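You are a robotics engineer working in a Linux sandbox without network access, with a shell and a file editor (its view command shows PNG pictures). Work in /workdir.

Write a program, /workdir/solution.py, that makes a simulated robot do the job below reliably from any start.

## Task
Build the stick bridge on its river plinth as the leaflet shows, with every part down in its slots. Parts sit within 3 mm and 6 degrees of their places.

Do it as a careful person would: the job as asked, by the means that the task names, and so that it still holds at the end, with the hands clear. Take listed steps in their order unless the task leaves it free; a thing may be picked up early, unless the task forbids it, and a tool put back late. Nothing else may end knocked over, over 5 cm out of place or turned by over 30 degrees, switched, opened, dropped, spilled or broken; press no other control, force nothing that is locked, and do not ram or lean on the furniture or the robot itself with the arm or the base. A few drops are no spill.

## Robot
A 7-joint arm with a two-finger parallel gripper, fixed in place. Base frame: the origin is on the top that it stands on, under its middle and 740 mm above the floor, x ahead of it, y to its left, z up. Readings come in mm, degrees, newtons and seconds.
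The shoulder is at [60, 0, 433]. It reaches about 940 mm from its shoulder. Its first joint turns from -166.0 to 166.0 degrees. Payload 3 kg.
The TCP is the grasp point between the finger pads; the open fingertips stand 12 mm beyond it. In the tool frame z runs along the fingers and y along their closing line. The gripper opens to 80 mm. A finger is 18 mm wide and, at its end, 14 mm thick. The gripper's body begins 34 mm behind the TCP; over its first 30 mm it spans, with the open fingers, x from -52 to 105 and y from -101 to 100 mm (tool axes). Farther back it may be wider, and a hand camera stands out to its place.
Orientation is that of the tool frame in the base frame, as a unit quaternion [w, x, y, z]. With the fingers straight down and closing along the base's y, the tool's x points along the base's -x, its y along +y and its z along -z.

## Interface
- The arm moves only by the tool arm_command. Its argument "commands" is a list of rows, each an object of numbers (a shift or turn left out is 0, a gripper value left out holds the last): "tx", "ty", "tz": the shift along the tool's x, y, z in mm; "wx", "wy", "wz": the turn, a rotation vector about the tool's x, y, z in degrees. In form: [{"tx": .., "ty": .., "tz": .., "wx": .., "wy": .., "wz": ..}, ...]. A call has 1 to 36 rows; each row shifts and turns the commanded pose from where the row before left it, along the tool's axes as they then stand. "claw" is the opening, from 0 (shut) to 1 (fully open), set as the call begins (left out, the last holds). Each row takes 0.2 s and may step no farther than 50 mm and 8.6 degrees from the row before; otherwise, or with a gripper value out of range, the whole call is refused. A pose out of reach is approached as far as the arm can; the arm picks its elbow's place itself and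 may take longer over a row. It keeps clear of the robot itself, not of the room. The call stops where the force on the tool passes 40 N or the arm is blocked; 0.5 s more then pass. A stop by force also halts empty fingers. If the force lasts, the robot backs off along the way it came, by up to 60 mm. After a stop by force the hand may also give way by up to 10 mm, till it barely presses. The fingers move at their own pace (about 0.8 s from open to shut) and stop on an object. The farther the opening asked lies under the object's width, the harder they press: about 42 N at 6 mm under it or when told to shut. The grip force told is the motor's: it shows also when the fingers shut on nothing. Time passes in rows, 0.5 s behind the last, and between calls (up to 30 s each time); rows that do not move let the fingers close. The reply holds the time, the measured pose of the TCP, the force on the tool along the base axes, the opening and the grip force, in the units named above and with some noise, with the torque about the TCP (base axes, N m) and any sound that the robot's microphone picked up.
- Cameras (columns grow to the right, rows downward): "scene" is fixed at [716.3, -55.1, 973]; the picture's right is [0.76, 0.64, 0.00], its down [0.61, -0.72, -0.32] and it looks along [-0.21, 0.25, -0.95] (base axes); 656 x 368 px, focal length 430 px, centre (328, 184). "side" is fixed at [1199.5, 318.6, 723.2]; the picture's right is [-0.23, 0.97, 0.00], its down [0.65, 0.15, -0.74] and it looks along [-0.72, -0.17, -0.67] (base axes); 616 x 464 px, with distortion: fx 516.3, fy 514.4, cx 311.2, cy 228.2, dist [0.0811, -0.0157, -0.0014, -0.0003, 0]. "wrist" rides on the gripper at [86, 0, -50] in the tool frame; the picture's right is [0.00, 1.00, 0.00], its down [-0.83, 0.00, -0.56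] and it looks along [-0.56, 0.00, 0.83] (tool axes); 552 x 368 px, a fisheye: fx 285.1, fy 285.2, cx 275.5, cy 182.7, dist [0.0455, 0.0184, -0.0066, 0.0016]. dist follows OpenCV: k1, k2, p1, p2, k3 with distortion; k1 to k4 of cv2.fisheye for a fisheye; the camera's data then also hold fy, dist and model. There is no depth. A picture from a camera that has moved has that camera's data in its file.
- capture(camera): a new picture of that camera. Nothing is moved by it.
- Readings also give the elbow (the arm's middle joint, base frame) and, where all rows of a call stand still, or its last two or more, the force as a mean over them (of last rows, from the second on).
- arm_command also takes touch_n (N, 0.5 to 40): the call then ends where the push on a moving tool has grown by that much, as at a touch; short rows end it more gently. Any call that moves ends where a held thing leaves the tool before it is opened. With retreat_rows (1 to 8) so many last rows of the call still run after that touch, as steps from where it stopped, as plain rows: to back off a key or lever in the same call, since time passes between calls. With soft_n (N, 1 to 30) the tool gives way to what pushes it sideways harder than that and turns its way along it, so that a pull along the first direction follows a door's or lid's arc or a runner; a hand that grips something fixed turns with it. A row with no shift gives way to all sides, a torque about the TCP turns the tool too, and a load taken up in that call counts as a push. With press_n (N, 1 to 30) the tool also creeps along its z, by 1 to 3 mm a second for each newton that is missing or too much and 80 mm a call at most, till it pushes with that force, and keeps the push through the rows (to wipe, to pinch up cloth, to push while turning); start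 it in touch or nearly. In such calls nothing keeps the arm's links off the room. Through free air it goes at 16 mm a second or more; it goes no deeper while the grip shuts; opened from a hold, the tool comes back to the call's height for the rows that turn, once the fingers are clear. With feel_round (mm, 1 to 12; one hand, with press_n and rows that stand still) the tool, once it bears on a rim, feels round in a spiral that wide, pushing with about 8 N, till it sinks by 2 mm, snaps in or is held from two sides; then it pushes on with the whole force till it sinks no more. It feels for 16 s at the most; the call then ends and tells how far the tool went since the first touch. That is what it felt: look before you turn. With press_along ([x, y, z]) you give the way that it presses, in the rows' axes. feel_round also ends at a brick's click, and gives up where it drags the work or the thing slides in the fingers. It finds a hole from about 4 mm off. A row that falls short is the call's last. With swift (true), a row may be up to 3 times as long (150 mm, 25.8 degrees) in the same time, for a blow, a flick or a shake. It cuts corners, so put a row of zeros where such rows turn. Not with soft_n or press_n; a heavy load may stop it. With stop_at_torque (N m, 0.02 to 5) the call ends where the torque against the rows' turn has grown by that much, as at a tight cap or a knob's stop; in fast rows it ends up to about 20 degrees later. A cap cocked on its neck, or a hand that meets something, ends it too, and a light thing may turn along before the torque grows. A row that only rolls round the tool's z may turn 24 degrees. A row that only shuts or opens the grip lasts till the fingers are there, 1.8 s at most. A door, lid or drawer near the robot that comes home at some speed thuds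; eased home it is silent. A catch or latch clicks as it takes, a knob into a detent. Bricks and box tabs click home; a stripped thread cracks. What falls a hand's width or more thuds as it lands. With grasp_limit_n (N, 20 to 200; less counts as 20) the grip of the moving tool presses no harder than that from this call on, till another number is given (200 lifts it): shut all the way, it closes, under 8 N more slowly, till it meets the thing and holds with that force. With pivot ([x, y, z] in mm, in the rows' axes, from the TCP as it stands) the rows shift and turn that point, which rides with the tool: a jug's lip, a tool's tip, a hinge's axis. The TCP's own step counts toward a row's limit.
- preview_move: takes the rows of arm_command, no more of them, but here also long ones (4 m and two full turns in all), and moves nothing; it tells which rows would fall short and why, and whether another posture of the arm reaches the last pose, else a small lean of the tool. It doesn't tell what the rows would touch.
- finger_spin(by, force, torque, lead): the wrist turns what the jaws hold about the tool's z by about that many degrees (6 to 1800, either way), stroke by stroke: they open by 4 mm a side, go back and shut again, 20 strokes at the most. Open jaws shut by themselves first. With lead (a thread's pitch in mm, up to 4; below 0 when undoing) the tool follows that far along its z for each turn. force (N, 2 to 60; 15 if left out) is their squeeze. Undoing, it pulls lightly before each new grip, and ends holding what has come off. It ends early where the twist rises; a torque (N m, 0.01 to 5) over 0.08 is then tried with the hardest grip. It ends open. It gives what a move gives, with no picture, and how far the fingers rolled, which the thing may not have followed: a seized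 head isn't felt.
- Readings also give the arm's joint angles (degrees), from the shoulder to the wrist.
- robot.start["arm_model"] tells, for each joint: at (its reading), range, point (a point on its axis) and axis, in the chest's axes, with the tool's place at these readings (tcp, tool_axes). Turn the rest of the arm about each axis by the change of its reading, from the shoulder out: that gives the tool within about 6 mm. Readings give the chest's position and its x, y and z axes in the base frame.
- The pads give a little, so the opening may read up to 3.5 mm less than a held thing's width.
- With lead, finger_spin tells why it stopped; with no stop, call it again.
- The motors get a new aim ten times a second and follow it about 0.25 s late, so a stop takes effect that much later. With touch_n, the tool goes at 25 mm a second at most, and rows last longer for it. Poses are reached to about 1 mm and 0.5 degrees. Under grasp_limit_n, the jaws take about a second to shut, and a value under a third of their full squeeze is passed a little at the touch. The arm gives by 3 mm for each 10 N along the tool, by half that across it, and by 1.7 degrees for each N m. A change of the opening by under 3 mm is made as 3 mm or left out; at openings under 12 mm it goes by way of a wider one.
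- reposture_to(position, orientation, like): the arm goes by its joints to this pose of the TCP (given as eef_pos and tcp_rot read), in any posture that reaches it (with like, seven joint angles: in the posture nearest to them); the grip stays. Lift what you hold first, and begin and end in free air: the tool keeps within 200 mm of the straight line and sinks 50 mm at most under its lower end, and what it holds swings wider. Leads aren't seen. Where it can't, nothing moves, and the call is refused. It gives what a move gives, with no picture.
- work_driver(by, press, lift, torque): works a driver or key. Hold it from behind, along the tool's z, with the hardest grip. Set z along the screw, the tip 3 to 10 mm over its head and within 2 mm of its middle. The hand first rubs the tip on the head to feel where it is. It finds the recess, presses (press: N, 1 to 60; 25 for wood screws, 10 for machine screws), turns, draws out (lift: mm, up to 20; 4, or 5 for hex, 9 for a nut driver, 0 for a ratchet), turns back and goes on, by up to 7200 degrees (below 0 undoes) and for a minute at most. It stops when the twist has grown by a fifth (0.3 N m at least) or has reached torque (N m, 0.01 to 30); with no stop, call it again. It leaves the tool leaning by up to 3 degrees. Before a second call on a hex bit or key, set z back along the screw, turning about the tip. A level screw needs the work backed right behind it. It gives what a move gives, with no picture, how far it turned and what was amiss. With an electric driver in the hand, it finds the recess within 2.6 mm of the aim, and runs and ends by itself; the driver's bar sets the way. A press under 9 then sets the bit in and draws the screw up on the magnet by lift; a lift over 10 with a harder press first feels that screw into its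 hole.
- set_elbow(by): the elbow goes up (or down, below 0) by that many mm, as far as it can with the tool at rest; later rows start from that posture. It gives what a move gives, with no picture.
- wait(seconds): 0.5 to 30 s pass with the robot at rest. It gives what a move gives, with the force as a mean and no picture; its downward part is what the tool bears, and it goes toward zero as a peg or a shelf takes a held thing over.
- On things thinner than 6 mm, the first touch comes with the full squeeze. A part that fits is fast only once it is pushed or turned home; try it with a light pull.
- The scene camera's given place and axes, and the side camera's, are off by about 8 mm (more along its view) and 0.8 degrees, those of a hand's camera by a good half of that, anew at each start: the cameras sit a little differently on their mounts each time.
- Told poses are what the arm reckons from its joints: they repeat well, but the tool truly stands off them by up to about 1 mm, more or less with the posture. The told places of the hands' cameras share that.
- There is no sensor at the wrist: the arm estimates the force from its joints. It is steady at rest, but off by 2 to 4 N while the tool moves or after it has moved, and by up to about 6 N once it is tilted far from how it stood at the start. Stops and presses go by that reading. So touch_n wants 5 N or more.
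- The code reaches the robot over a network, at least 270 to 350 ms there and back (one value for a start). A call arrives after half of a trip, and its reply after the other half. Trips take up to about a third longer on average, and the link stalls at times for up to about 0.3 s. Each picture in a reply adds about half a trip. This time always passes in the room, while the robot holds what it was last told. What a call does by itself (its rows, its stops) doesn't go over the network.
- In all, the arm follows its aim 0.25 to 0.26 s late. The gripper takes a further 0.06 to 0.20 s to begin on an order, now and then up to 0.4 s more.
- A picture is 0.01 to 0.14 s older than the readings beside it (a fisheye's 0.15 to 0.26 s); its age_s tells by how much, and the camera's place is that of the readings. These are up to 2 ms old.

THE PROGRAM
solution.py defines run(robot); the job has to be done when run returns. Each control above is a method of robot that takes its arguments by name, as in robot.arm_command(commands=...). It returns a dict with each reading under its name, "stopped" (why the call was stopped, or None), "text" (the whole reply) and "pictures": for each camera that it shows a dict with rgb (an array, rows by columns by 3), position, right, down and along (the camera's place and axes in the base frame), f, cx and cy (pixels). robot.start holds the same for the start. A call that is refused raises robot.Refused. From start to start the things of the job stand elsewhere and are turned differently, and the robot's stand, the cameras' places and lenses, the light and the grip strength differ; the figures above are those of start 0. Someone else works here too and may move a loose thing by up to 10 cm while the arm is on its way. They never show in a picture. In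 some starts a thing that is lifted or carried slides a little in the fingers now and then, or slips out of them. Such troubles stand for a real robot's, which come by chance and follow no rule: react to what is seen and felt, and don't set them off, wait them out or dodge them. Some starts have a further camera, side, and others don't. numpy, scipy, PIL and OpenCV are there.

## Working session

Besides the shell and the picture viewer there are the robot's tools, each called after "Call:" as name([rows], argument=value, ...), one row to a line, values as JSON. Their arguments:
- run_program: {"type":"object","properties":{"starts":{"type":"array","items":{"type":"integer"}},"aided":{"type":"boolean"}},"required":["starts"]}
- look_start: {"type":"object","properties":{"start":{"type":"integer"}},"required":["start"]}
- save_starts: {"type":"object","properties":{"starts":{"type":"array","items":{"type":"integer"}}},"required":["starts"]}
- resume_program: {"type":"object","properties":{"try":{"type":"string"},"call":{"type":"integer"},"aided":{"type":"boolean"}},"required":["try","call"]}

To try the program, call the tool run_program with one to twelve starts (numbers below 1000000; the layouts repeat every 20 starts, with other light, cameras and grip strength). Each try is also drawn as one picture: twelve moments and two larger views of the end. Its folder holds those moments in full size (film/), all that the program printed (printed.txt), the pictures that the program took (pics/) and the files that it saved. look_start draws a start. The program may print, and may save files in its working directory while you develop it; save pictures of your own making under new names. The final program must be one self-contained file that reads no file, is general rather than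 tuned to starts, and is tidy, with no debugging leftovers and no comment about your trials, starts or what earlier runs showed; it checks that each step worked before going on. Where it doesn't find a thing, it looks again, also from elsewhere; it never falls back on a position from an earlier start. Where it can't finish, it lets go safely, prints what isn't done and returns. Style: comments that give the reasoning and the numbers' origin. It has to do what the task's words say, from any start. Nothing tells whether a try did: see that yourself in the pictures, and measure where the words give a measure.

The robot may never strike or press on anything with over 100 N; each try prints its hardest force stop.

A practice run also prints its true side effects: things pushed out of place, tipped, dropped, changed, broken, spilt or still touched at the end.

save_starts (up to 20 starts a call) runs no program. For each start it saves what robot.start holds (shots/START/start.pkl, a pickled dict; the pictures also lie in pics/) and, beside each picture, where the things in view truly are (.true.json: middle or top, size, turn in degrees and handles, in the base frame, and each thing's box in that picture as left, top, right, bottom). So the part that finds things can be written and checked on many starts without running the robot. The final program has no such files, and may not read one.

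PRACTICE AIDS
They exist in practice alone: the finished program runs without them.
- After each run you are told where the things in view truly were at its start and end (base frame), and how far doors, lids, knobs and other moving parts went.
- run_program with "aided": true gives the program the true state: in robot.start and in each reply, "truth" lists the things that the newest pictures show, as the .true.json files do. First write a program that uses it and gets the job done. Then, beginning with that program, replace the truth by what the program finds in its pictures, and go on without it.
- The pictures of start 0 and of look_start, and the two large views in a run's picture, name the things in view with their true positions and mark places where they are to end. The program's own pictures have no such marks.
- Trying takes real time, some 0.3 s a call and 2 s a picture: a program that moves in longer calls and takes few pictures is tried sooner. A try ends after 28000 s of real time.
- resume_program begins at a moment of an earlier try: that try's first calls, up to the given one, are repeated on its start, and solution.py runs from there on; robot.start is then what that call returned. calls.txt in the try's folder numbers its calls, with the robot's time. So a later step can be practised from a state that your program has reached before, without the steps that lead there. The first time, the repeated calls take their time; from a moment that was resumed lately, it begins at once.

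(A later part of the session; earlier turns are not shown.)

```bash
cd /workdir && ls && wc -l src/*.py && cat src/f_job.py
```

```text
dev
lay.py
mk.sh
pics
runs
shots
solution.py
src
start0
  241 src/a_geometry.py
  241 src/b_vision.py
   82 src/c_search.py
  112 src/d_arm.py
  212 src/e_scene.py
  274 src/f_job.py
 1162 total


# ---------------------------------------------------------------------------------------- the job

# Each pad touches with two rows of lands, 0.5 to 6.5 and 10.5 to 17.5 mm above the fingertip. A hold
# is a place along a part and the height of the fingertips on it, chosen so that the lands meet wood:
# a pier by its body, or high by its posts where the hand must pass over a truss; a truss between its
# lugs, so far toward the camera that this sees the bottom chord past the end of the top one.
HOLDS = {'pier': [(0, 11.5), (15, 11.5), (-15, 11.5), (33, 28), (-33, 28)],
         'deck': [(0, -4.5), (15, -4.5), (-15, -4.5), (30, -4.5), (-30, -4.5)],
         'truss': [(-BAY / 2, TRUSS_TOP - 13), (BAY / 2 + 1, TRUSS_TOP - 13)],
         'tie': [(0, 5), (10, 5), (-10, 5)]}
IN_HAND = (3, 1, 3, 0.7, 4, 0.7)      # the pads fix a part but for sliding and swinging between them


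class Grip:
    """A way to take a part: the tool's pose on it, and how far the closing fingers will turn it."""

    def __init__(self, part, flip, hold, lean, twist):
        along, tip = hold
        self.flip, self.along, self.lean, self.twist = flip, along, lean, twist
        tip = max(tip - abs(lean) / 12, BOARD_Z + 2 - part.T[2, 3])
        a = np.radians(lean)
        height = tip + PAD_TIP * np.cos(a) + PAD_HALF_WIDTH * abs(np.sin(a))
        self.on_part = pose(turn=(0, 0, flip)) @ tool_pose((along, 0, height), 0, lean)
        pivot = pose(self.on_part[:3, 3])
        self.approach = pivot @ pose(turn=(0, 0, twist)) @ inv(pivot) @ self.on_part
        a = np.radians(abs(twist))
        self.opening = round(part.width / np.cos(a) + 2 * PAD_HALF_WIDTH * np.tan(a) + 16)
        self.cost = abs(lean) + 2 * abs(twist) + 6 * HOLDS[part.kind].index(hold)


class Builder:
    """Takes the parts to their slots."""

    def __init__(self, robot):
        self.arm = Arm(robot)
        self.scene = Scene(robot, self.arm)
        self.load, self.held = None, None      # the part in the fingers, and its pose in the tool frame
        self.last_seen = []                    # where parts were that have since gone missing

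    # Getting about.

    def hand_gap(self, tool, opening, part):
        """The least gap between the hand and the things; the fingers may touch the given part."""
        others, skin = [*self.scene.placed(part), (STAND, np.eye(4))], moved(tool, HAND.skin)
        return min(skin[:, 2].min() - BOARD_Z, self.scene.headroom(skin).min(),
                   *(clearance(shape, tool, *other) for shape in (HAND, fingers(opening)) for other in others))

    def route(self, start, goal, carried=()):
        """Up, across and down, as low as hand and load clear everything by a finger's width."""
        points = np.vstack([HAND.skin, fingers(FULL_OPENING).skin[::2], fingers(0).corners,
                            *(moved(T, shape.skin[::4]) for shape, T in carried)])
        swept = np.vstack([moved(T, points) - (0, 0, T[2, 3]) for T in [start, *steps(start, goal, 15, 6)]])
        height = max(start[2, 3], goal[2, 3], RACK_TOP + 8 - swept[:, 2].min(),
                     -self.scene.headroom(swept).min())
        things = [(*thing, 10) for thing in [*self.scene.placed(self.load), (STAND, np.eye(4))]]
        # Someone may have moved a loose pier by 100 mm since it was last seen.
        things += [(p.shape, p.T, 110) for p in self.scene.loose() if p.kind == 'pier' and p is not self.load]
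        for shape, T, margin in things:
            level = pose((*T[:2, 3], 0), (0, 0, heading(T[:3, 0])))
            corners, flat = moved(inv(level) @ T, shape.corners), moved(inv(level), swept)
            over = np.all(((flat > corners.min(0) - margin) & (flat < corners.max(0) + margin))[:, :2], axis=1)
            if over.any():
                height = max(height, corners[:, 2].max() + 8 - flat[over, 2].min())
        return [raised(start, height - start[2, 3]), raised(goal, height - goal[2, 3]), goal]

    def travel(self, goal, opening=None):
        carried = [(self.load.shape, self.held)] if self.load else []
        for T in self.route(self.arm.tool, goal, carried):
            if max(apart(self.arm.tool, T)) > 2:
                free = self.arm.move(T, opening=opening)
                self.check_load()
                if not free:
                    raise Retry(f'the arm was stopped: {self.arm.stopped}')

    def look_down(self, place, count, height=170):
        """Pictures of a place from above, from up to so many sides."""
        arm, views, outward = self.arm, [], heading(place - SHOULDER)
        arm.move(raised(arm.tool, max(height - arm.tool[2, 3], 0)), opening=FULL_OPENING)
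        # Where the arm can't stand over the place, it looks from nearer the plinth.
        spots = [place + (self.scene.plinth[:3, 3] - place) * share for share in (0, 0.25, 0.5)]
        first = roll_of(arm.tool)
        for roll in sorted((-120, 0, 120), key=lambda roll: abs(roll - first)):
            poses = (tool_pose((*spot[:2], height), outward + MID_ROLL + roll, 20) for spot in spots)
            T = next((T for T in poses if self.in_reach(T) and self.hand_gap(T, FULL_OPENING, None) > 10
                      and arm.reaches([T])), None)
            if T is not None and len(views) < count:
                self.travel(T)
                views.append(arm.look())
            if len(views) == count:
                break
        return views

    def find_parts(self, views=()):
        """Looks for the parts that are missing: where they were last, then all over the board."""
        scene, views = self.scene, list(views)
        places = [(place, 2) for place in self.last_seen]
        places += [(moved(scene.plinth, np.array([x, -45, 0])), count)
                   for count in (1, 3) for x in (230, -230, 0)]
        for k, (place, count) in enumerate(places):
            if not any(map(scene.missing, LOOKS)):
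                break
            views += self.look_down(place, count, 170 if self.last_seen else 200)
            if self.last_seen or k:
                for kind in LOOKS:
                    scene.search(kind, views)
        self.last_seen = []
        debug('parts', *scene.loose())

    def lose(self, parts, why):
        for part in parts:
            self.scene.parts.remove(part)
            self.last_seen.append(part.T[:3, 3])
        raise Retry(why)

    def check_load(self):
        if self.load and self.arm.opening < self.load.width - 3.6:      # the pads give up to 3.5 mm
            part, self.load = self.load, None
            part.T = self.arm.tool @ self.held
            self.lose([part], f'the {part} slipped out of the fingers')

    # Taking.

    def grips(self, part):
        """The ways to take a part that are clear of other things, the plainest first."""
        twists = (0, 15, -15, 30, -30, 45, -45) if part.kind == 'tie' else (0,)
        grips = [Grip(part, *choice) for choice in itertools.product(
            (0, 180), HOLDS[part.kind], (0, 10, -10, 20, -20, 30, -30, 40, -40), twists)]
        for grip in sorted(grips, key=lambda g: g.cost + abs(roll_of(part.T @ g.approach)) / 20):
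            take = part.T @ grip.approach
            if self.in_reach(take) and clearance(HAND, take, part.shape, part.T) > 3 \
                    and self.hand_gap(take, grip.opening, part) > 2.5:
                yield grip

    def in_reach(self, tool):
        """A quick test before the arm is asked: the wrist's middle is within 719 mm of the shoulder."""
        back = tool[:3, 3] - 207 * tool[:3, 2] - SHOULDER
        aside = 88 * unit(back - (back @ tool[:3, 2]) * tool[:3, 2])
        return np.linalg.norm(back - aside) < 712 and abs(roll_of(tool)) < 160

    def plan(self, part, goals, most=np.inf):
        """A grip that costs less than most, and one of the goals that it can set the part down at."""
        for grip in self.grips(part):
            if grip.cost >= most:
                break
            take = part.T @ grip.approach
            for goal in sorted(goals, key=lambda T: abs(roll_of(T @ grip.on_part) - roll_of(take) / 2)):
                put = goal @ grip.on_part
                if self.in_reach(put) and self.hand_gap(put, part.width + 12, part) > 2.5:
                    if self.arm.reaches([raised(take, 100), take, raised(take, 100), raised(put, 60), put]):
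                        return grip, goal
                    if not self.arm.reaches([raised(take, 100), take]):
                        break
        return None

    def take(self, part, grip):
        """Looks at the part closely and grips it."""
        arm, scene = self.arm, self.scene
        self.travel(raised(part.T @ grip.approach, 45), grip.opening)
        view = arm.look()
        T, share = locate(part.shape, part.T, [view], scene.placed(part), 3, 2, LYING)
        debug('  close look', vec(inv(part.T) @ T), share)
        gone = {*scene.gone(view), *([part] if share < SURE else [])}
        if gone:
            self.lose(gone, 'moved: ' + ', '.join(map(str, gone)))
        part.T = T
        take = part.T @ grip.approach
        arm.move(raised(take, 16), 25)
        arm.move(take, touch_n=8)
        arm.settle(take, 0.7)
        if apart(arm.tool, take)[0] < 2.5:
            arm.set_opening(0)
        debug('  gripped', arm.opening, vec(inv(take) @ arm.tool))
        if not part.width - 3.6 < arm.opening < part.width + 1.5:
            arm.set_opening(grip.opening)
            self.lose([part], f'the fingers missed the {part}')
        self.load = part
        self.held = inv(grip.on_part) if grip.twist else inv(arm.tool) @ part.T

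    # Setting in.

    def see_load(self):
        """Measures the part in the fingers against what is built; gives the arm's error."""
        self.check_load()
        view, part, scene = self.arm.look(), self.load, self.scene
        error = scene.register(view, [(part.shape, view.tool @ self.held)])
        tool, others = inv(error) @ view.tool, scene.placed(part)
        slides = [tool @ pose((x, 0, z), (0, a, 0)) @ self.held for x, z, a in itertools.product(
            either_way(6, 1.5), either_way(6, 1.5), either_way(9, 1.5))]
        part.T, share = best_fit(part.shape, slides, 1.5, [view], others, IN_HAND, tool)
        debug('  in hand', vec(inv(tool) @ part.T @ inv(self.held)), share)
        keep(view, scene.placed())
        self.held = inv(tool) @ part.T
        return error

    def lower(self, goal, depth):
        """Lowers the load onto a goal that takes it depth mm deep; tells whether it got there."""
        arm, part = self.arm, self.load
        self.travel(raised(goal @ inv(self.held), depth + 10))
        for _ in range(4):
            for _ in range(3):
                put = self.see_load() @ goal @ inv(self.held)
                miss, tilt = apart(arm.tool, raised(put, depth + 10))
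                if miss < 3 and tilt < 1.5:
                    break
                arm.move(raised(put, depth + 10))
            arm.settle(raised(put, depth + 1.5))
            self.check_load()
            arm.move(raised(put, -2), touch_n=7)
            debug('  pushed to', vec(inv(put) @ arm.tool))
            self.see_load()
            off = misfit(part.shape, part.T, goal)
            debug('  seat', off.min(0), off.max(0))
            if off[:, 2].max() < 2:
                return True
            arm.move(raised(put, depth + 10), 10)
        return False

    def let_go(self):
        """Opens a little, lifts the hand off, and measures where the part is then."""
        arm, scene, part = self.arm, self.scene, self.load
        arm.set_opening(part.width + 12)
        self.load = None
        arm.move(raised(arm.tool, 45), 20)
        view = arm.look()
        scene.register(view, [(part.shape, part.T)])
        part.T, share = fit(part.shape, part.T, [view], scene.placed(part), (1, 1, 1, 2, 2, 1))
        keep(view, scene.placed())
        return share

    def fill(self, slot):
        scene, goal = self.scene, self.scene.goal(slot)
        best = None
        for most in (1, 15, 45, np.inf):
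            for part in sorted(scene.loose(), key=lambda p: apart(p.T, goal)[0]):
                if part.kind == slot.kind and not best:
                    plan = self.plan(part, [goal, goal @ HALF_TURN], most)
                    best = plan and (part, *plan)
        if not best:
            raise Stuck(f'no part for the {slot}')
        part, grip, goal = best
        debug('TAKE', part, 'for', slot, grip.flip, grip.along, grip.lean, grip.twist)
        self.take(part, grip)
        if not self.lower(goal, slot.depth):
            raise Stuck(f"the {slot} doesn't go in")
        share = self.let_go()
        debug('  placed', slot, vec(inv(goal) @ part.T), share)
        part.slot, slot.part = slot, part

    def build(self):
        scene = self.scene
        self.find_parts(scene.calibrate(scene.find_plinth()))
        for slot in scene.slots:
            for _ in range(5):
                try:
                    self.find_parts() if self.last_seen else None
                    self.fill(slot)
                    break
                except Retry as why:
                    debug('RETRY', why)
                    if self.load:
                        raise Stuck(why)
            else:
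                raise Stuck(f'the {slot} failed again and again')


def run(robot):
    builder = Builder(robot)
    try:
        builder.build()
    except Stuck as why:
        print('Not done:', why)
    builder.arm.move(raised(builder.arm.tool, 100))
```

```bash
cd /workdir && cat src/a_geometry.py src/d_arm.py
```

```text
"""Builds the stick bridge in the leaflet's order: piers, decks, trusses, ties.

The kit's fits have about 0.5 mm of play and 1 mm bevels, while the hand camera's told place is
several mm off. So the program first measures the camera's mount against the plinth, and then
measures every part by fitting the edges of its model to pictures: where it lies, how it sits in
the fingers, where its slots are, and where it has ended up.

Lengths are in mm and angles in degrees. A pose is a 4 x 4 matrix, in the base frame unless said.
"""
import functools
import itertools

import cv2
import numpy as np
from scipy.optimize import least_squares
from scipy.spatial import ConvexHull
from scipy.spatial.transform import Rotation


# ------------------------------------------------------------------------------------------ poses

def pose(shift=(0, 0, 0), turn=(0, 0, 0)):
    """The pose with this shift and this rotation vector."""
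    T = np.eye(4)
    T[:3, :3] = cv2.Rodrigues(np.radians(np.asarray(turn, float)))[0]
    T[:3, 3] = shift
    return T


def inv(T):
    return np.linalg.inv(T)


def moved(T, points):
    return points @ T[:3, :3].T + T[:3, 3]


def turn_of(T):
    return Rotation.from_matrix(T[:3, :3]).as_rotvec(degrees=True)


def heading(v):
    return np.degrees(np.arctan2(v[1], v[0]))


def wrap(angle):
    return (angle + 180) % 360 - 180


def unit(v):
    return v / (np.linalg.norm(v, axis=-1, keepdims=True) + 1e-12)


def raised(T, dz):
    return pose((0, 0, dz)) @ T


def apart(A, B):
    """Distance and angle between two poses."""
    return np.linalg.norm(A[:3, 3] - B[:3, 3]), np.linalg.norm(turn_of(inv(A) @ B))


def between(A, B, share):
    """The pose that lies this share of the way from A to B."""
    T = A @ pose(turn=share * turn_of(inv(A) @ B))
    T[:3, 3] = A[:3, 3] + share * (B[:3, 3] - A[:3, 3])
    return T


def tool_pose(place, yaw, lean=0):
    """Fingers down, the camera looking toward the heading yaw; a lean over 0 lifts the camera."""
    return pose(place, (0, 0, yaw)) @ pose(turn=(0, 180 + lean, 0))


def yaw_of(tool):
    return heading(tool[:3, 1]) - 90


HALF_TURN = pose(turn=(0, 0, 180))


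# ----------------------------------------------------------------------------------------- shapes

def prism(outline, axis, low, high):
    """The corners of a convex outline that is drawn out along an axis."""
    outline = np.array(outline, float)
    return np.vstack([np.insert(outline, axis, end, axis=1) for end in (low, high)])


def box(x, y, z):
    return np.array(list(itertools.product(x, y, z)), float)


def rounded(half_length, radius, middle=0):
    """The outline of a stick with round ends."""
    arc = np.radians(np.linspace(-90, 90, 7))
    return [(side * (half_length - radius + radius * np.cos(a)), middle + radius * np.sin(a))
            for side in (1, -1) for a in arc]


def both_sides(axis, *solids):
    mirror = np.where(np.arange(3) == axis, -1, 1)
    return [*solids, *(solid * mirror for solid in solids)]


class Shape:
    """A union of convex solids, with points along its edges for fitting and for clearance tests.

    marks are further edges that show in a picture: pairs of end points on a face that looks up.
    """

    def __init__(self, solids, marks=(), spacing=2.5):
        hulls = [ConvexHull(solid) for solid in solids]
        faces = [np.unique(hull.equations.round(6), axis=0) for hull in hulls]
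        most = max(map(len, faces))
        self.planes = np.array([np.resize(f, (most, 4)) for f in faces], np.float32)
        self.corners = np.vstack(solids)
        self.low, self.high = self.corners.min(0), self.corners.max(0)
        self.middle = (self.low + self.high) / 2
        self.radius = np.linalg.norm(self.high - self.middle)

        def along(a, b, *normals):
            n = max(1, round(np.linalg.norm(b - a) / spacing))
            return [np.r_[a + (b - a) * (i + 0.5) / n, unit(b - a), *normals] for i in range(n)]

        rows, self.outlines = [], []
        for hull in hulls:
            first = len(rows)
            for i, corner in itertools.product(range(len(hull.simplices)), range(3)):
                j = hull.neighbors[i, corner]
                one, other = hull.equations[i, :3], hull.equations[j, :3]
                if i < j and one @ other < 0.9999:
                    rows += along(*hull.points[np.delete(hull.simplices[i], corner)], one, other)
            self.outlines.append(np.vstack([hull.points, np.array(rows[first::4])[:, :3]]))
        rows = np.array(rows)
        self.skin = np.vstack([rows[:, :3], self.corners])
        # An edge that another solid covers or continues is no edge of the whole.
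        at, one, other = rows[:, :3], rows[:, 6:9], rows[:, 9:]
        free = np.all([self.distance(at + 0.2 * unit(way)) > 0
                       for way in (one + other, one - other, other - one)], axis=0)
        rows = rows[free]
        sharp = np.sum(rows[:, 6:9] * rows[:, 9:], axis=1) < 0.5
        up = (0, 0, 1)
        drawn = [row for a, b in marks for row in along(np.array(a), np.array(b), up, up)]
        self.sharp = np.r_[sharp, np.ones(len(drawn), bool)]
        rows = np.vstack([rows, *drawn])
        self.points, self.tangents, self.normals = rows[:, :3], rows[:, 3:6], rows[:, 6:]
        scatter = np.random.default_rng(0).uniform(self.low, self.high, (2000, 3))
        self.inner = scatter[self.distance(scatter) < -0.9][:150]

    def distance(self, points):
        """How far points lie outside (a lower bound; below 0 inside)."""
        sides = self.planes[..., :3] @ points.T.astype(np.float32) + self.planes[..., 3:]
        return sides.max(1).min(0)

    def hides(self, eye, points):
        """Whether the shape lies between the eye and each point."""
        start = (self.planes[..., :3] @ eye + self.planes[..., 3])[..., None].astype(np.float32)
        rate = self.planes[..., :3] @ (points - eye).T.astype(np.float32)
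        cut = -start / np.where(np.abs(rate) < 1e-6, 1e-6, rate)
        enter = np.where(rate <= -1e-6, cut, 0).max(1)
        leave = np.where(rate > -1e-6, cut, 1).min(1)
        return (enter < leave).any(0)


def clearance(shape, T, other, other_T):
    """The gap between two placed shapes; exact only where it is small."""
    gap = 50.0
    if np.linalg.norm(moved(T, shape.middle) - moved(other_T, other.middle)) \
            > shape.radius + other.radius + gap:
        return gap
    into = inv(other_T) @ T
    for solid, points in ((other, moved(into, shape.skin)), (shape, moved(inv(into), other.skin))):
        near = np.all((points > solid.low - 20) & (points < solid.high + 20), axis=1)
        gap = min(gap, solid.distance(points[near]).min() if near.any() else 20.0)
    return gap


# ---------------------------------------------------------------------------------------- the kit
# The sizes are those of the kit's parts, measured in close pictures to about 0.3 mm. Each part has
# x along it, y across it and z up, and looks the same after a half turn about z.

MODEL_ERROR = 0.3
BOARD_Z = 19        # top of the craft board over the table
BAY = 57            # the trusses' bay: ties are one bay apart and piers two
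TRUSS_Y = 33        # middle of the piers' slots
POCKET_Z = 4        # floor of the plinth's pockets over its foot
PIER_SEAT = 30      # decks and trusses rest this high on a pier
TRUSS_TOP = 61.5    # top chord's top over the bottom chord's underside
TIE_TEETH = 7       # a tie's teeth reach this far under its stick


def plinth_shape():
    bank = prism([(125.5, 4), (125.5, 10), (126.5, 11), (145, 11), (145, 4)], 1, -55, 55)
    water = prism([(11.5, 4), (11.5, 10), (12.5, 11), (101.5, 11), (102.5, 10), (102.5, 4)],
                  1, -43.5, 43.5)
    rail = prism([(42.5, 4), (42.5, 10), (43.5, 11), (55, 11), (55, 4)], 0, -126.5, 126.5)
    marks = [((x * 125.7, y * 44, 11.01), (x * 125.7, y * 54, 11.01))      # green meets blue
             for x in (1, -1) for y in (1, -1)]
    for middle, side in itertools.product((-2 * BAY, 0, 2 * BAY), (1, -1)):  # the pockets' floors
        marks += [((middle - 10, side * 42.45, 4.01), (middle + 10, side * 42.45, 4.01)),
                  ((middle + side * 11.45, -41, 4.01), (middle + side * 11.45, 41, 4.01))]
    return Shape([box((-145, 145), (-55, 55), (0, 4)), *both_sides(0, bank, water),
                  *both_sides(1, rail)], marks, spacing=3)


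def pier_shape():
    outer = prism([(36.5, 30), (36.5, 39), (37.5, 40), (42, 40), (42, 30)], 1, -11, 11)
    inner = prism([(26, 30), (26, 39), (27, 40), (28.5, 40), (29.5, 39), (29.5, 30)], 1, -11, 11)
    rib = prism([(-1.5, 30), (-1.5, 35), (-0.7, 36), (0.7, 36), (1.5, 35), (1.5, 30)], 0, -26, 26)
    return Shape([box((-42, 42), (-11, 11), (0, 30)), rib, *both_sides(0, outer, inner)], spacing=2)


def deck_shape():
    runner = box((-54.8, 54.8), (16, 25), (0, 6))
    joints = [((x, -6, 8.01), (x, 6, 8.01)) for x in range(-45, 46, 10)]     # between its planks
    return Shape([box((-54.8, 54.8), (-25, 25), (6, 8)), *both_sides(1, runner)], joints)


def truss_shape():
    """Its origin is on the underside of the bottom chord; two lugs hang 6 mm below that."""
    top = TRUSS_TOP
    chords = [prism(rounded(127, 4.5, 4.5), 1, -3, 3), prism(rounded(90, 4.5, top - 4.5), 1, -3, 3)]
    braces = [prism([(foot - 4.6, 4.5), (foot + 4.6, 4.5), (head + 4.6, top - 4.5),
                     (head - 4.6, top - 4.5)], 1, -1, 1)
              for foot, head in BAY * np.array([(0, 0.5), (1, 0.5), (1, 1.5), (2, 1.5)])]
    lug = (6.7, top), (6.7, 65), (8.7, 67), (12, 67), (12, top)
    lugs = [prism([(x + side * u, z) for u, z in lug], 1, -3, 3)
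            for x, side in ((0, 1), (BAY, -1), (BAY, 1))]
    hanging = prism([(12, 0), (12, -3), (15, -6), (18, -6), (18, 0)], 1, -3, 3)
    return Shape([*chords, *both_sides(0, *braces, *lugs, hanging)])


def tie_shape():
    inner = prism([(22, 7), (22, 0), (26.5, 0), (29.5, 3), (29.5, 7)], 1, -6, 6)
    outer = prism([(44, 7), (44, 0), (39.5, 0), (36.5, 3), (36.5, 7)], 1, -6, 6)
    return Shape([prism(rounded(48, 6), 2, 7, 13), *both_sides(0, inner, outer)], spacing=1.5)


SHAPES = {'plinth': plinth_shape(), 'pier': pier_shape(), 'deck': deck_shape(),
          'truss': truss_shape(), 'tie': tie_shape()}


# ---------------------------------------------------------------------------------------- the arm

SHOULDER = np.array([60, 0, 433])
FULL_OPENING = 80
PAD_HALF_WIDTH, PAD_TIP = 9, 12      # a finger is 18 mm wide and ends 12 mm beyond the TCP
MID_ROLL = 45       # the last joint is in mid range when the camera looks this far left of outward

# The gripper's body, the box on its back, the camera on its stalk and the wrist, in the tool frame.
HAND = Shape([box((-32, 32), (-102, 102), (-110, -34)), box((-52, 0), (-25, 25), (-110, -34)),
              box((0, 110), (-27, 27), (-110, -34)), box((-55, 55), (-55, 55), (-250, -110))], spacing=6)
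STAND = Shape([box((-205, 142), (-135, 218), (0, 100))], spacing=10)     # the plate under the arm


@functools.cache
def fingers(opening, margin=0):
    """Both fingers in the tool frame: the pads, and the shanks that flare out behind them."""
    y, m = opening / 2, margin
    x = PAD_HALF_WIDTH + m
    pad = box((-x, x), (y - m / 2, y + 14 + m), (-11 - m, PAD_TIP))
    shank = prism([(y + 5 - m, -11), (y + 14 + m, -2), (y + 29 + m, -24), (y + 29 + m, -36),
                   (y + 5 - m, -36)], 0, -x - 1, x + 1)
    return Shape(both_sides(1, pad, shank), spacing=3)


class Stuck(Exception):
    """A step that can't be done."""


class Retry(Exception):
    """A step that went wrong, but can be begun again."""


def roll_of(tool):
    """About how far the last joint stands from the middle of its range at this pose."""
    return wrap(yaw_of(tool) - heading(tool[:3, 3] - SHOULDER) - MID_ROLL)


def steps(A, B, shift, turn):
    """Poses from A to B, so far apart at most; the hand turns the way its last joint has room for."""
    yaw = wrap(yaw_of(B) - yaw_of(A))
    if abs(yaw) > 30:
        swing = wrap(heading(B[:3, 3] - SHOULDER) - heading(A[:3, 3] - SHOULDER))
        yaw = roll_of(B) - roll_of(A) + swing

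    def spun(T, by):
        return pose(T[:3, 3], (0, 0, by)) @ pose(-T[:3, 3]) @ T

    unspun = spun(B, -yaw)
    distance, tilt = apart(A, unspun)
    count = int(max(distance / shift, (abs(yaw) + tilt) / turn)) + 1
    return [spun(between(A, unspun, k / count), yaw * k / count) for k in range(1, count + 1)]


def rows_along(start, path, shift, turn):
    rows = []
    for goal in path:
        for T in steps(start, goal, shift, turn):
            step, start = inv(start) @ T, T
            rows.append(dict(zip(('tx', 'ty', 'tz', 'wx', 'wy', 'wz'),
                                 map(float, [*step[:3, 3], *turn_of(step)]))))
    return rows


class Arm:
    """Moves the tool, and knows where it and its camera are."""

    def __init__(self, robot):
        self.robot = robot
        self.read(robot.start)
        self.told_mount = inv(self.tool) @ camera_pose(robot.start['pictures']['wrist'])
        self.mount = self.told_mount

    def read(self, reply):
        w, x, y, z = reply['tcp_rot']
        self.tool = pose(reply['eef_pos'])
        self.tool[:3, :3] = Rotation.from_quat([x, y, z, w]).as_matrix()
        self.opening, self.stopped = reply['grip_width'], reply.get('stopped')

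    def reaches(self, path):
        """Whether the arm can follow these poses from where it is."""
        text = self.robot.preview_move(commands=rows_along(self.tool, path, 400, 60))['text']
        return 'fall short' not in text

    def move(self, goal, shift=40, opening=None, **options):
        """Goes straight to a pose, shift mm a row; tells whether nothing stopped it."""
        rows = rows_along(self.tool, [goal], shift, 8.4)
        if opening is not None:
            options['claw'] = min(opening / FULL_OPENING, 1)
        for first in range(0, len(rows), 36):
            self.read(self.robot.arm_command(commands=rows[first:first + 36], **options))
            if self.stopped:
                break
        return not self.stopped

    def settle(self, goal, tolerance=0.3):
        """Goes to a pose closely: friction in the joints leaves a single move up to 1.3 mm off."""
        for _ in range(5):
            miss, tilt = apart(self.tool, goal)
            if miss < tolerance and tilt < tolerance or not self.move(goal, 15):
                break

    def set_opening(self, opening):
        self.read(self.robot.arm_command(commands=[{}], claw=opening / FULL_OPENING))

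    def look(self):
        """A picture from the hand. Its axes tell the tool's turn more finely than the readings do."""
        picture = self.robot.capture(camera='wrist')['pictures']['wrist']
        self.tool[:3, :3] = (camera_pose(picture) @ inv(self.told_mount))[:3, :3]
        tool = self.tool.copy()
        return View(picture, tool @ self.mount, tool, [(fingers(round(self.opening), 1), tool)])
```

```bash
cd /workdir && cat src/e_scene.py src/c_search.py
```

```text
# -------------------------------------------------------------------------- what is on the table

class Part:
    """A part of the kit where it was last seen, and the slot that it sits in, if any."""

    def __init__(self, kind, T):
        self.kind, self.shape, self.T, self.slot = kind, SHAPES[kind], T, None
        self.width = round(np.ptp(self.shape.corners[:, 1]))

    def __str__(self):
        return f'{self.kind} at {pose_name(self.T)}'


class Slot:
    """A part's place in the plinth's frame, how deep it goes in, and where other slots bear it."""

    def __init__(self, kind, place, yaw, depth, bearers=()):
        self.kind, self.T, self.depth, self.bearers = kind, pose(place, (0, 0, yaw)), depth, bearers
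        self.part = None

    def __str__(self):
        return f'{self.kind} at {pose_name(self.T)} of the plinth'


def bridge_slots():
    """The leaflet's steps, in its order."""
    seat = POCKET_Z + PIER_SEAT
    piers = [Slot('pier', (x, 0, POCKET_Z), 90, 7) for x in (-2 * BAY, 0, 2 * BAY)]
    decks = [Slot('deck', (x, 0, seat), 0, 10, pair) for x, pair in ((-BAY, piers[:2]), (BAY, piers[1:]))]
    trusses = [Slot('truss', (0, y, seat), 0, 10, piers) for y in (TRUSS_Y, -TRUSS_Y)]
    ties = [Slot('tie', (x, 0, seat + TRUSS_TOP - TIE_TEETH), 90, 7, trusses) for x in (0, -BAY, BAY)]
    return piers + decks + trusses + ties


def like(T, other):
    """Of a part's two equal poses, the one that is turned like the other pose."""
    return T if T[:3, 0] @ other[:3, 0] > 0 else T @ HALF_TURN


def misfit(shape, T, goal):
    """How far the corners of a placed shape lie from those at its goal, along the base axes."""
    return moved(like(T, goal), shape.corners) - moved(goal, shape.corners)


# What shows of each part from above: its colour, a level in it, and its half sizes at that level.
LOOKS = {'tie': ('yellow', 12, 48, 6), 'deck': ('wood', 8, 55, 25), 'pier': ('wood', 30, 42, 11),
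         'truss': ('wood', TRUSS_TOP - 3, 90, 4)}
RACK_Z = BOARD_Z + 8       # decks and trusses come on racks, so that the fingers get round them
RACK_TOP = BOARD_Z + 17
BOARD_BACK, LEAFLET_TOP = 105, 265      # from the plinth's foot
LYING = (3, 3, 0.3, 0.2, 0.2, 3)      # how far a fit may shift and turn a part that lies level
SURE = 0.5                 # a right fit finds 0.65 to 1 of its edges, a wrong one under 0.35


class Scene:
    """Finds the plinth and the parts, and keeps track of them."""

    def __init__(self, robot, arm):
        self.robot, self.arm = robot, arm
        self.plinth = None
        self.parts, self.slots = [], bridge_slots()

    def placed(self, but=None):
        """All known things as placed shapes."""
        return [(SHAPES['plinth'], self.plinth), *((p.shape, p.T) for p in self.parts if p is not but)]

    def built(self):
        """The plinth and what sits in it."""
        return [(SHAPES['plinth'], self.plinth), *((p.shape, p.T) for p in self.parts if p.slot)]

    def loose(self):
        return [p for p in self.parts if not p.slot]

    def missing(self, kind):
        return sum(s.kind == kind for s in self.slots) - sum(p.kind == kind for p in self.parts)

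    def headroom(self, points):
        """How far points lie over the slope behind the board that is left to the leaflet.

        The leaflet's foot is farther back than the board's edge, and it leans away at over 35 degrees.
        """
        _, y, z = moved(inv(self.plinth), points).T
        return z - np.clip((y - BOARD_BACK) / 0.7, -50, LEAFLET_TOP)

    def fixed_view(self, camera='scene'):
        picture = self.robot.capture(camera=camera)['pictures'][camera]
        return View(picture, camera_pose(picture))

    # The plinth, and the camera's mount.

    def spot_plinth(self, view, plan):
        """The pose of the largest patch of paint, if it is about the plinth's size."""
        layer = plan.layer([view], 'paint', BOARD_Z + 11)
        score, T = plan.matches(layer, [SHAPES['plinth'].corners], 1)[0]
        return raised(T, BOARD_Z) if score > 0.35 else None     # a plinth in full view scores 0.7

    def find_plinth(self):
        """Finds the plinth in a room camera or from one of several places, and goes over it."""
        arm, table = self.arm, Plan(pose((400, 0, 0)), 700, 900, 5)
        high = max(arm.tool[2, 3], 330)       # over the leaflet, which stands 265 mm tall
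        arm.move(raised(arm.tool, high - arm.tool[2, 3]), opening=FULL_OPENING)
        views = [View(p, camera_pose(p)) for p in self.robot.start['pictures'].values()]
        for bearing in (0, 50, -50, None):
            for T in (self.spot_plinth(view, table) for view in views):
                if T is not None:
                    arm.move(tool_pose((*T[:2, 3], 330), heading(T[:3, 3] - SHOULDER) + 105, 15))
                    view = arm.look()
                    T = self.spot_plinth(view, Plan(T, 300, 300, 3))
                    if T is not None:
                        self.plinth, share = locate(SHAPES['plinth'], T, [view], [], 8, 3,
                                                    (8, 8, 8, 1, 1, 3))
                        if share > 0.4:
                            return view
            if bearing is not None:
                place = moved(pose(SHOULDER * (1, 1, 0), (0, 0, bearing)), np.array([400, 0, 400]))
                arm.move(tool_pose(place, bearing, 15))
                views = [arm.look(), self.fixed_view()]
        raise Stuck('the plinth was not found')

    def calibrate(self, overview):
        """Measures the camera's mount and the plinth's pose, from four sides; gives the views.

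        An error of the mount turns with the hand while the plinth stays, so the two come apart.
        """
        arm, shape, views = self.arm, SHAPES['plinth'], []
        outward = heading(self.plinth[:3, 3] - SHOULDER)
        for roll, lean, z in ((105, 0, 170), (185, 20, 170), (15, 20, 150), (-75, -10, 170)):
            arm.move(tool_pose((*self.plinth[:2, 3], z), outward + roll, lean))
            views.append(arm.look())
        sights = [locate(shape, self.plinth, [view], [], 16, 1.5, (5, 5, 8, 1, 1, 2))[0] for view in views]

        def plinth(x):
            return self.plinth @ pose(x[6:9], x[9:])

        def seen_in(view, x):
            """Where the plinth shows to a camera that is taken to sit on its told mount."""
            return view.camera @ inv(view.camera @ pose(x[:3], x[3:6])) @ plinth(x)

        # The plinth lies level on the board; the arm's own reckoning is good to 1 mm.
        self.plinth = pose((*self.plinth[:2, 3], BOARD_Z), (0, 0, heading(self.plinth[:3, 0])))
        spread = np.array([6, 6, 6, 0.7, 0.7, 0.7, 10, 10, 0.3, 0.1, 0.1, 2])
        rough = least_squares(lambda x: np.concatenate(
            [misfit(shape, T, seen_in(view, x))[:8].ravel() for view, T in zip(views, sights)]
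            + [x / spread]), np.zeros(12), loss='soft_l1').x
        x, share = adjust([(shape, np.eye(4))], views, lambda x, view: seen_in(view, rough + x),
                          spread, [])
        if share < SURE:
            raise Stuck("the pictures of the plinth don't agree")
        x += rough
        self.plinth, arm.mount = plinth(x), arm.mount @ pose(x[:3], x[3:6])
        views.append(overview)
        for view in views:
            view.camera = view.tool @ arm.mount
        # The plinth's y is to point at the leaflet: that is the side with less board.
        plan = Plan(self.plinth, 300, 250, 5)
        if np.sum(plan.layer(views, 'board', BOARD_Z) * plan.y) > 0:
            self.plinth = self.plinth @ HALF_TURN
        debug('calibrated', x, share, pose_name(self.plinth), heading(self.plinth[:3, 0]))
        return views

    def register(self, view, others):
        """Corrects a view by what is built; gives the arm's error there, which changes with posture."""
        frame = pose(view.tool[:3, 3])
        error, share = fit_group(self.built(), frame, [view], others, (0.7, 0.7, 0.7, 0.1, 0.1, 0.2))
        debug('  registered', vec(inv(frame) @ error @ frame), share)
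        if share < 0.5:
            return np.eye(4)
        view.camera = inv(error) @ view.camera
        view.blockers = [(shape, inv(error) @ T) for shape, T in view.blockers]
        return error

    # The parts.

    def search(self, kind, views):
        """Adds the parts of this kind that the pictures show and that aren't known yet."""
        colour, level, length, width = LOOKS[kind]
        shape, plan = SHAPES[kind], Plan(self.plinth, 480, 300, 2)
        for rest in (RACK_Z, BOARD_Z) if kind in ('deck', 'truss') else (BOARD_Z,):
            if not self.missing(kind):
                break
            layer = plan.layer(views, colour, rest + level, self.placed()[1:])
            outline = box((-length, length), (-width, width), (0,))
            for score, T in plan.matches(layer, [outline], self.missing(kind) + 3):
                if self.missing(kind) and score > 0.2:
                    T, share = pin_down(shape, raised(T, rest), views, self.placed(), LYING)
                    debug('  candidate', kind, score, vec(inv(self.plinth) @ T), share)
                    if share > SURE and all(clearance(shape, T, *other) > -2 for other in self.placed()):
                        self.parts.append(Part(kind, T))

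    def gone(self, view):
        """The loose parts that this picture should show, and doesn't."""
        seen = [(p, view.filled(p.shape, p.T, LOOKS[p.kind][0], self.placed(p))) for p in self.loose()]
        return [p for p, filled in seen if len(filled) > 40 and filled.mean() < 0.6]

    def goal(self, slot):
        """A slot's pose, shifted and turned along with the parts that bear it."""
        planned = self.plinth @ slot.T
        if not slot.bearers:
            return planned
        contacts, shifts = [], []
        for bearer in slot.bearers:
            # The two cross at right angles, and meet at the height of the bearer's seat.
            at = bearer.T[:3, 3] + bearer.T[:3, 0] * (bearer.T[:3, 0] @ (slot.T - bearer.T)[:3, 3])
            at = moved(self.plinth, np.array([*at[:2], slot.T[2, 3] + 5]))
            drawn = self.plinth @ bearer.T
            contacts.append(moved(inv(planned), at)[0])
            shifts.append((moved(like(bearer.part.T, drawn) @ inv(drawn), at) - at) @ planned[:3, :3])
        shift = np.mean(shifts, axis=0)
        slope = np.polyfit(contacts, np.array(shifts)[:, 1], 1)[0]
        return planned @ pose((*shift[:2], 0), (0, 0, np.degrees(slope)))


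# ----------------------------------------------------------------------------------------- search

class Plan:
    """A level grid over the table, on which pictures are laid out as if seen from straight above."""

    def __init__(self, frame, half_x, half_y, cell):
        self.frame, self.cell = frame, cell
        self.x, self.y = np.meshgrid(np.arange(-half_x, half_x + 1, cell),
                                     np.arange(-half_y, half_y + 1, cell))

    def points(self, z):
        flat = np.stack([self.x, self.y, np.zeros(self.x.shape)], -1)
        return moved(self.frame, flat) * (1, 1, 0) + (0, 0, z)

    def layer(self, views, colour, z, known=()):
        """Where at height z all pictures that have a say show a colour: the things that high."""
        points = self.points(z)
        least = np.full(self.x.shape, 2, np.float32)
        for view in views:
            pixels = view.pixels(points)
            shown = sample(view.uncovered(known), pixels) > 0
            least[shown] = np.minimum(least, sample(view.colours[colour], pixels))[shown]
        return np.where(least > 1, 0, least)

    def stencil(self, outlines, yaw, grow=0):
        """Convex outlines, turned by yaw about the stencil's middle and grown by so many mm."""
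        half = int((max(np.linalg.norm(o[:, :2], axis=1).max() for o in outlines) + 15) / self.cell)
        fine = np.zeros((8 * half + 4,) * 2, np.uint8)       # four times as fine, for soft borders
        for outline in outlines:
            corners = moved(pose(turn=(0, 0, yaw)), outline)[:, :2] * 4 / self.cell + 4 * half + 1.5
            cv2.fillConvexPoly(fine, cv2.convexHull(corners.round().astype(np.int32)), 1)
        inside = cv2.distanceTransform(1 - fine, cv2.DIST_L2, 3) <= 4 * grow / self.cell
        return cv2.resize(inside.astype(np.float32), (2 * half + 1,) * 2, interpolation=cv2.INTER_AREA)

    def matches(self, layer, outlines, count, turns=180):
        """The level poses where the layer fills the outlines best and a rim round them least."""
        radius = max(np.linalg.norm(o[:, :2], axis=1).max() for o in outlines)
        yaws = np.arange(0, turns, min(8, np.degrees(2.5 * self.cell / radius)))
        best, best_yaw = np.full(layer.shape, -1.0), np.zeros(layer.shape)
        for yaw in yaws:
            inside = self.stencil(outlines, yaw)
            rim = self.stencil(outlines, yaw, 13) - self.stencil(outlines, yaw, 4)
            score = cv2.filter2D(layer, -1, inside / inside.sum() - 1.5 * rim / rim.sum(),
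                                 borderType=cv2.BORDER_REPLICATE)
            best_yaw[score > best] = yaw
            best = np.maximum(best, score)
        found = []
        for _ in range(count):
            peak = np.unravel_index(best.argmax(), best.shape)
            T = pose((self.x[peak], self.y[peak], 0), (0, 0, best_yaw[peak]))
            found.append((best[peak], raised(self.frame, -self.frame[2, 3]) @ T))
            along, across, _ = np.abs(moved(inv(T), np.dstack([self.x, self.y, 0 * self.x]))).transpose(2, 0, 1)
            best[(along < 0.7 * radius) & (across < 15)] = -1
        return found


def either_way(most, step):
    """0 first, then steps of this size up to most on both sides."""
    return sorted(np.arange(-(most // step), most // step + 1) * step, key=abs)


def locate(shape, T, views, others, reach, turn, spread):
    """Finds a shape that lies within reach mm and turn degrees of T: its pose and share of edges."""
    step, at = max(reach / 5, 1), pose(moved(T, shape.middle))
    turned = [at @ pose(turn=(0, 0, a)) @ inv(at) @ T
              for a in either_way(turn, np.degrees(step / shape.radius))]
    shifts = [pose((x, y, 0)) for x, y in itertools.product(either_way(reach, step), repeat=2)]
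    poses = (np.array(shifts)[:, None] @ turned).reshape(-1, 4, 4)
    return best_fit(shape, poses, step, views, others, spread)


def pin_down(shape, T, views, others, spread):
    """As locate, for a stencil's match: that of a long part may be far off along its length."""
    T, _ = locate(shape, T, views, others, 5, 5, spread)
    slid = [T @ pose((x, 0, 0)) for x in either_way(0.4 * shape.radius, 1)]
    return best_fit(shape, slid, 1, views, others, spread)


def pose_name(T):
    return f'({T[0, 3]:.0f}, {T[1, 3]:.0f}, {T[2, 3]:.0f})'
```

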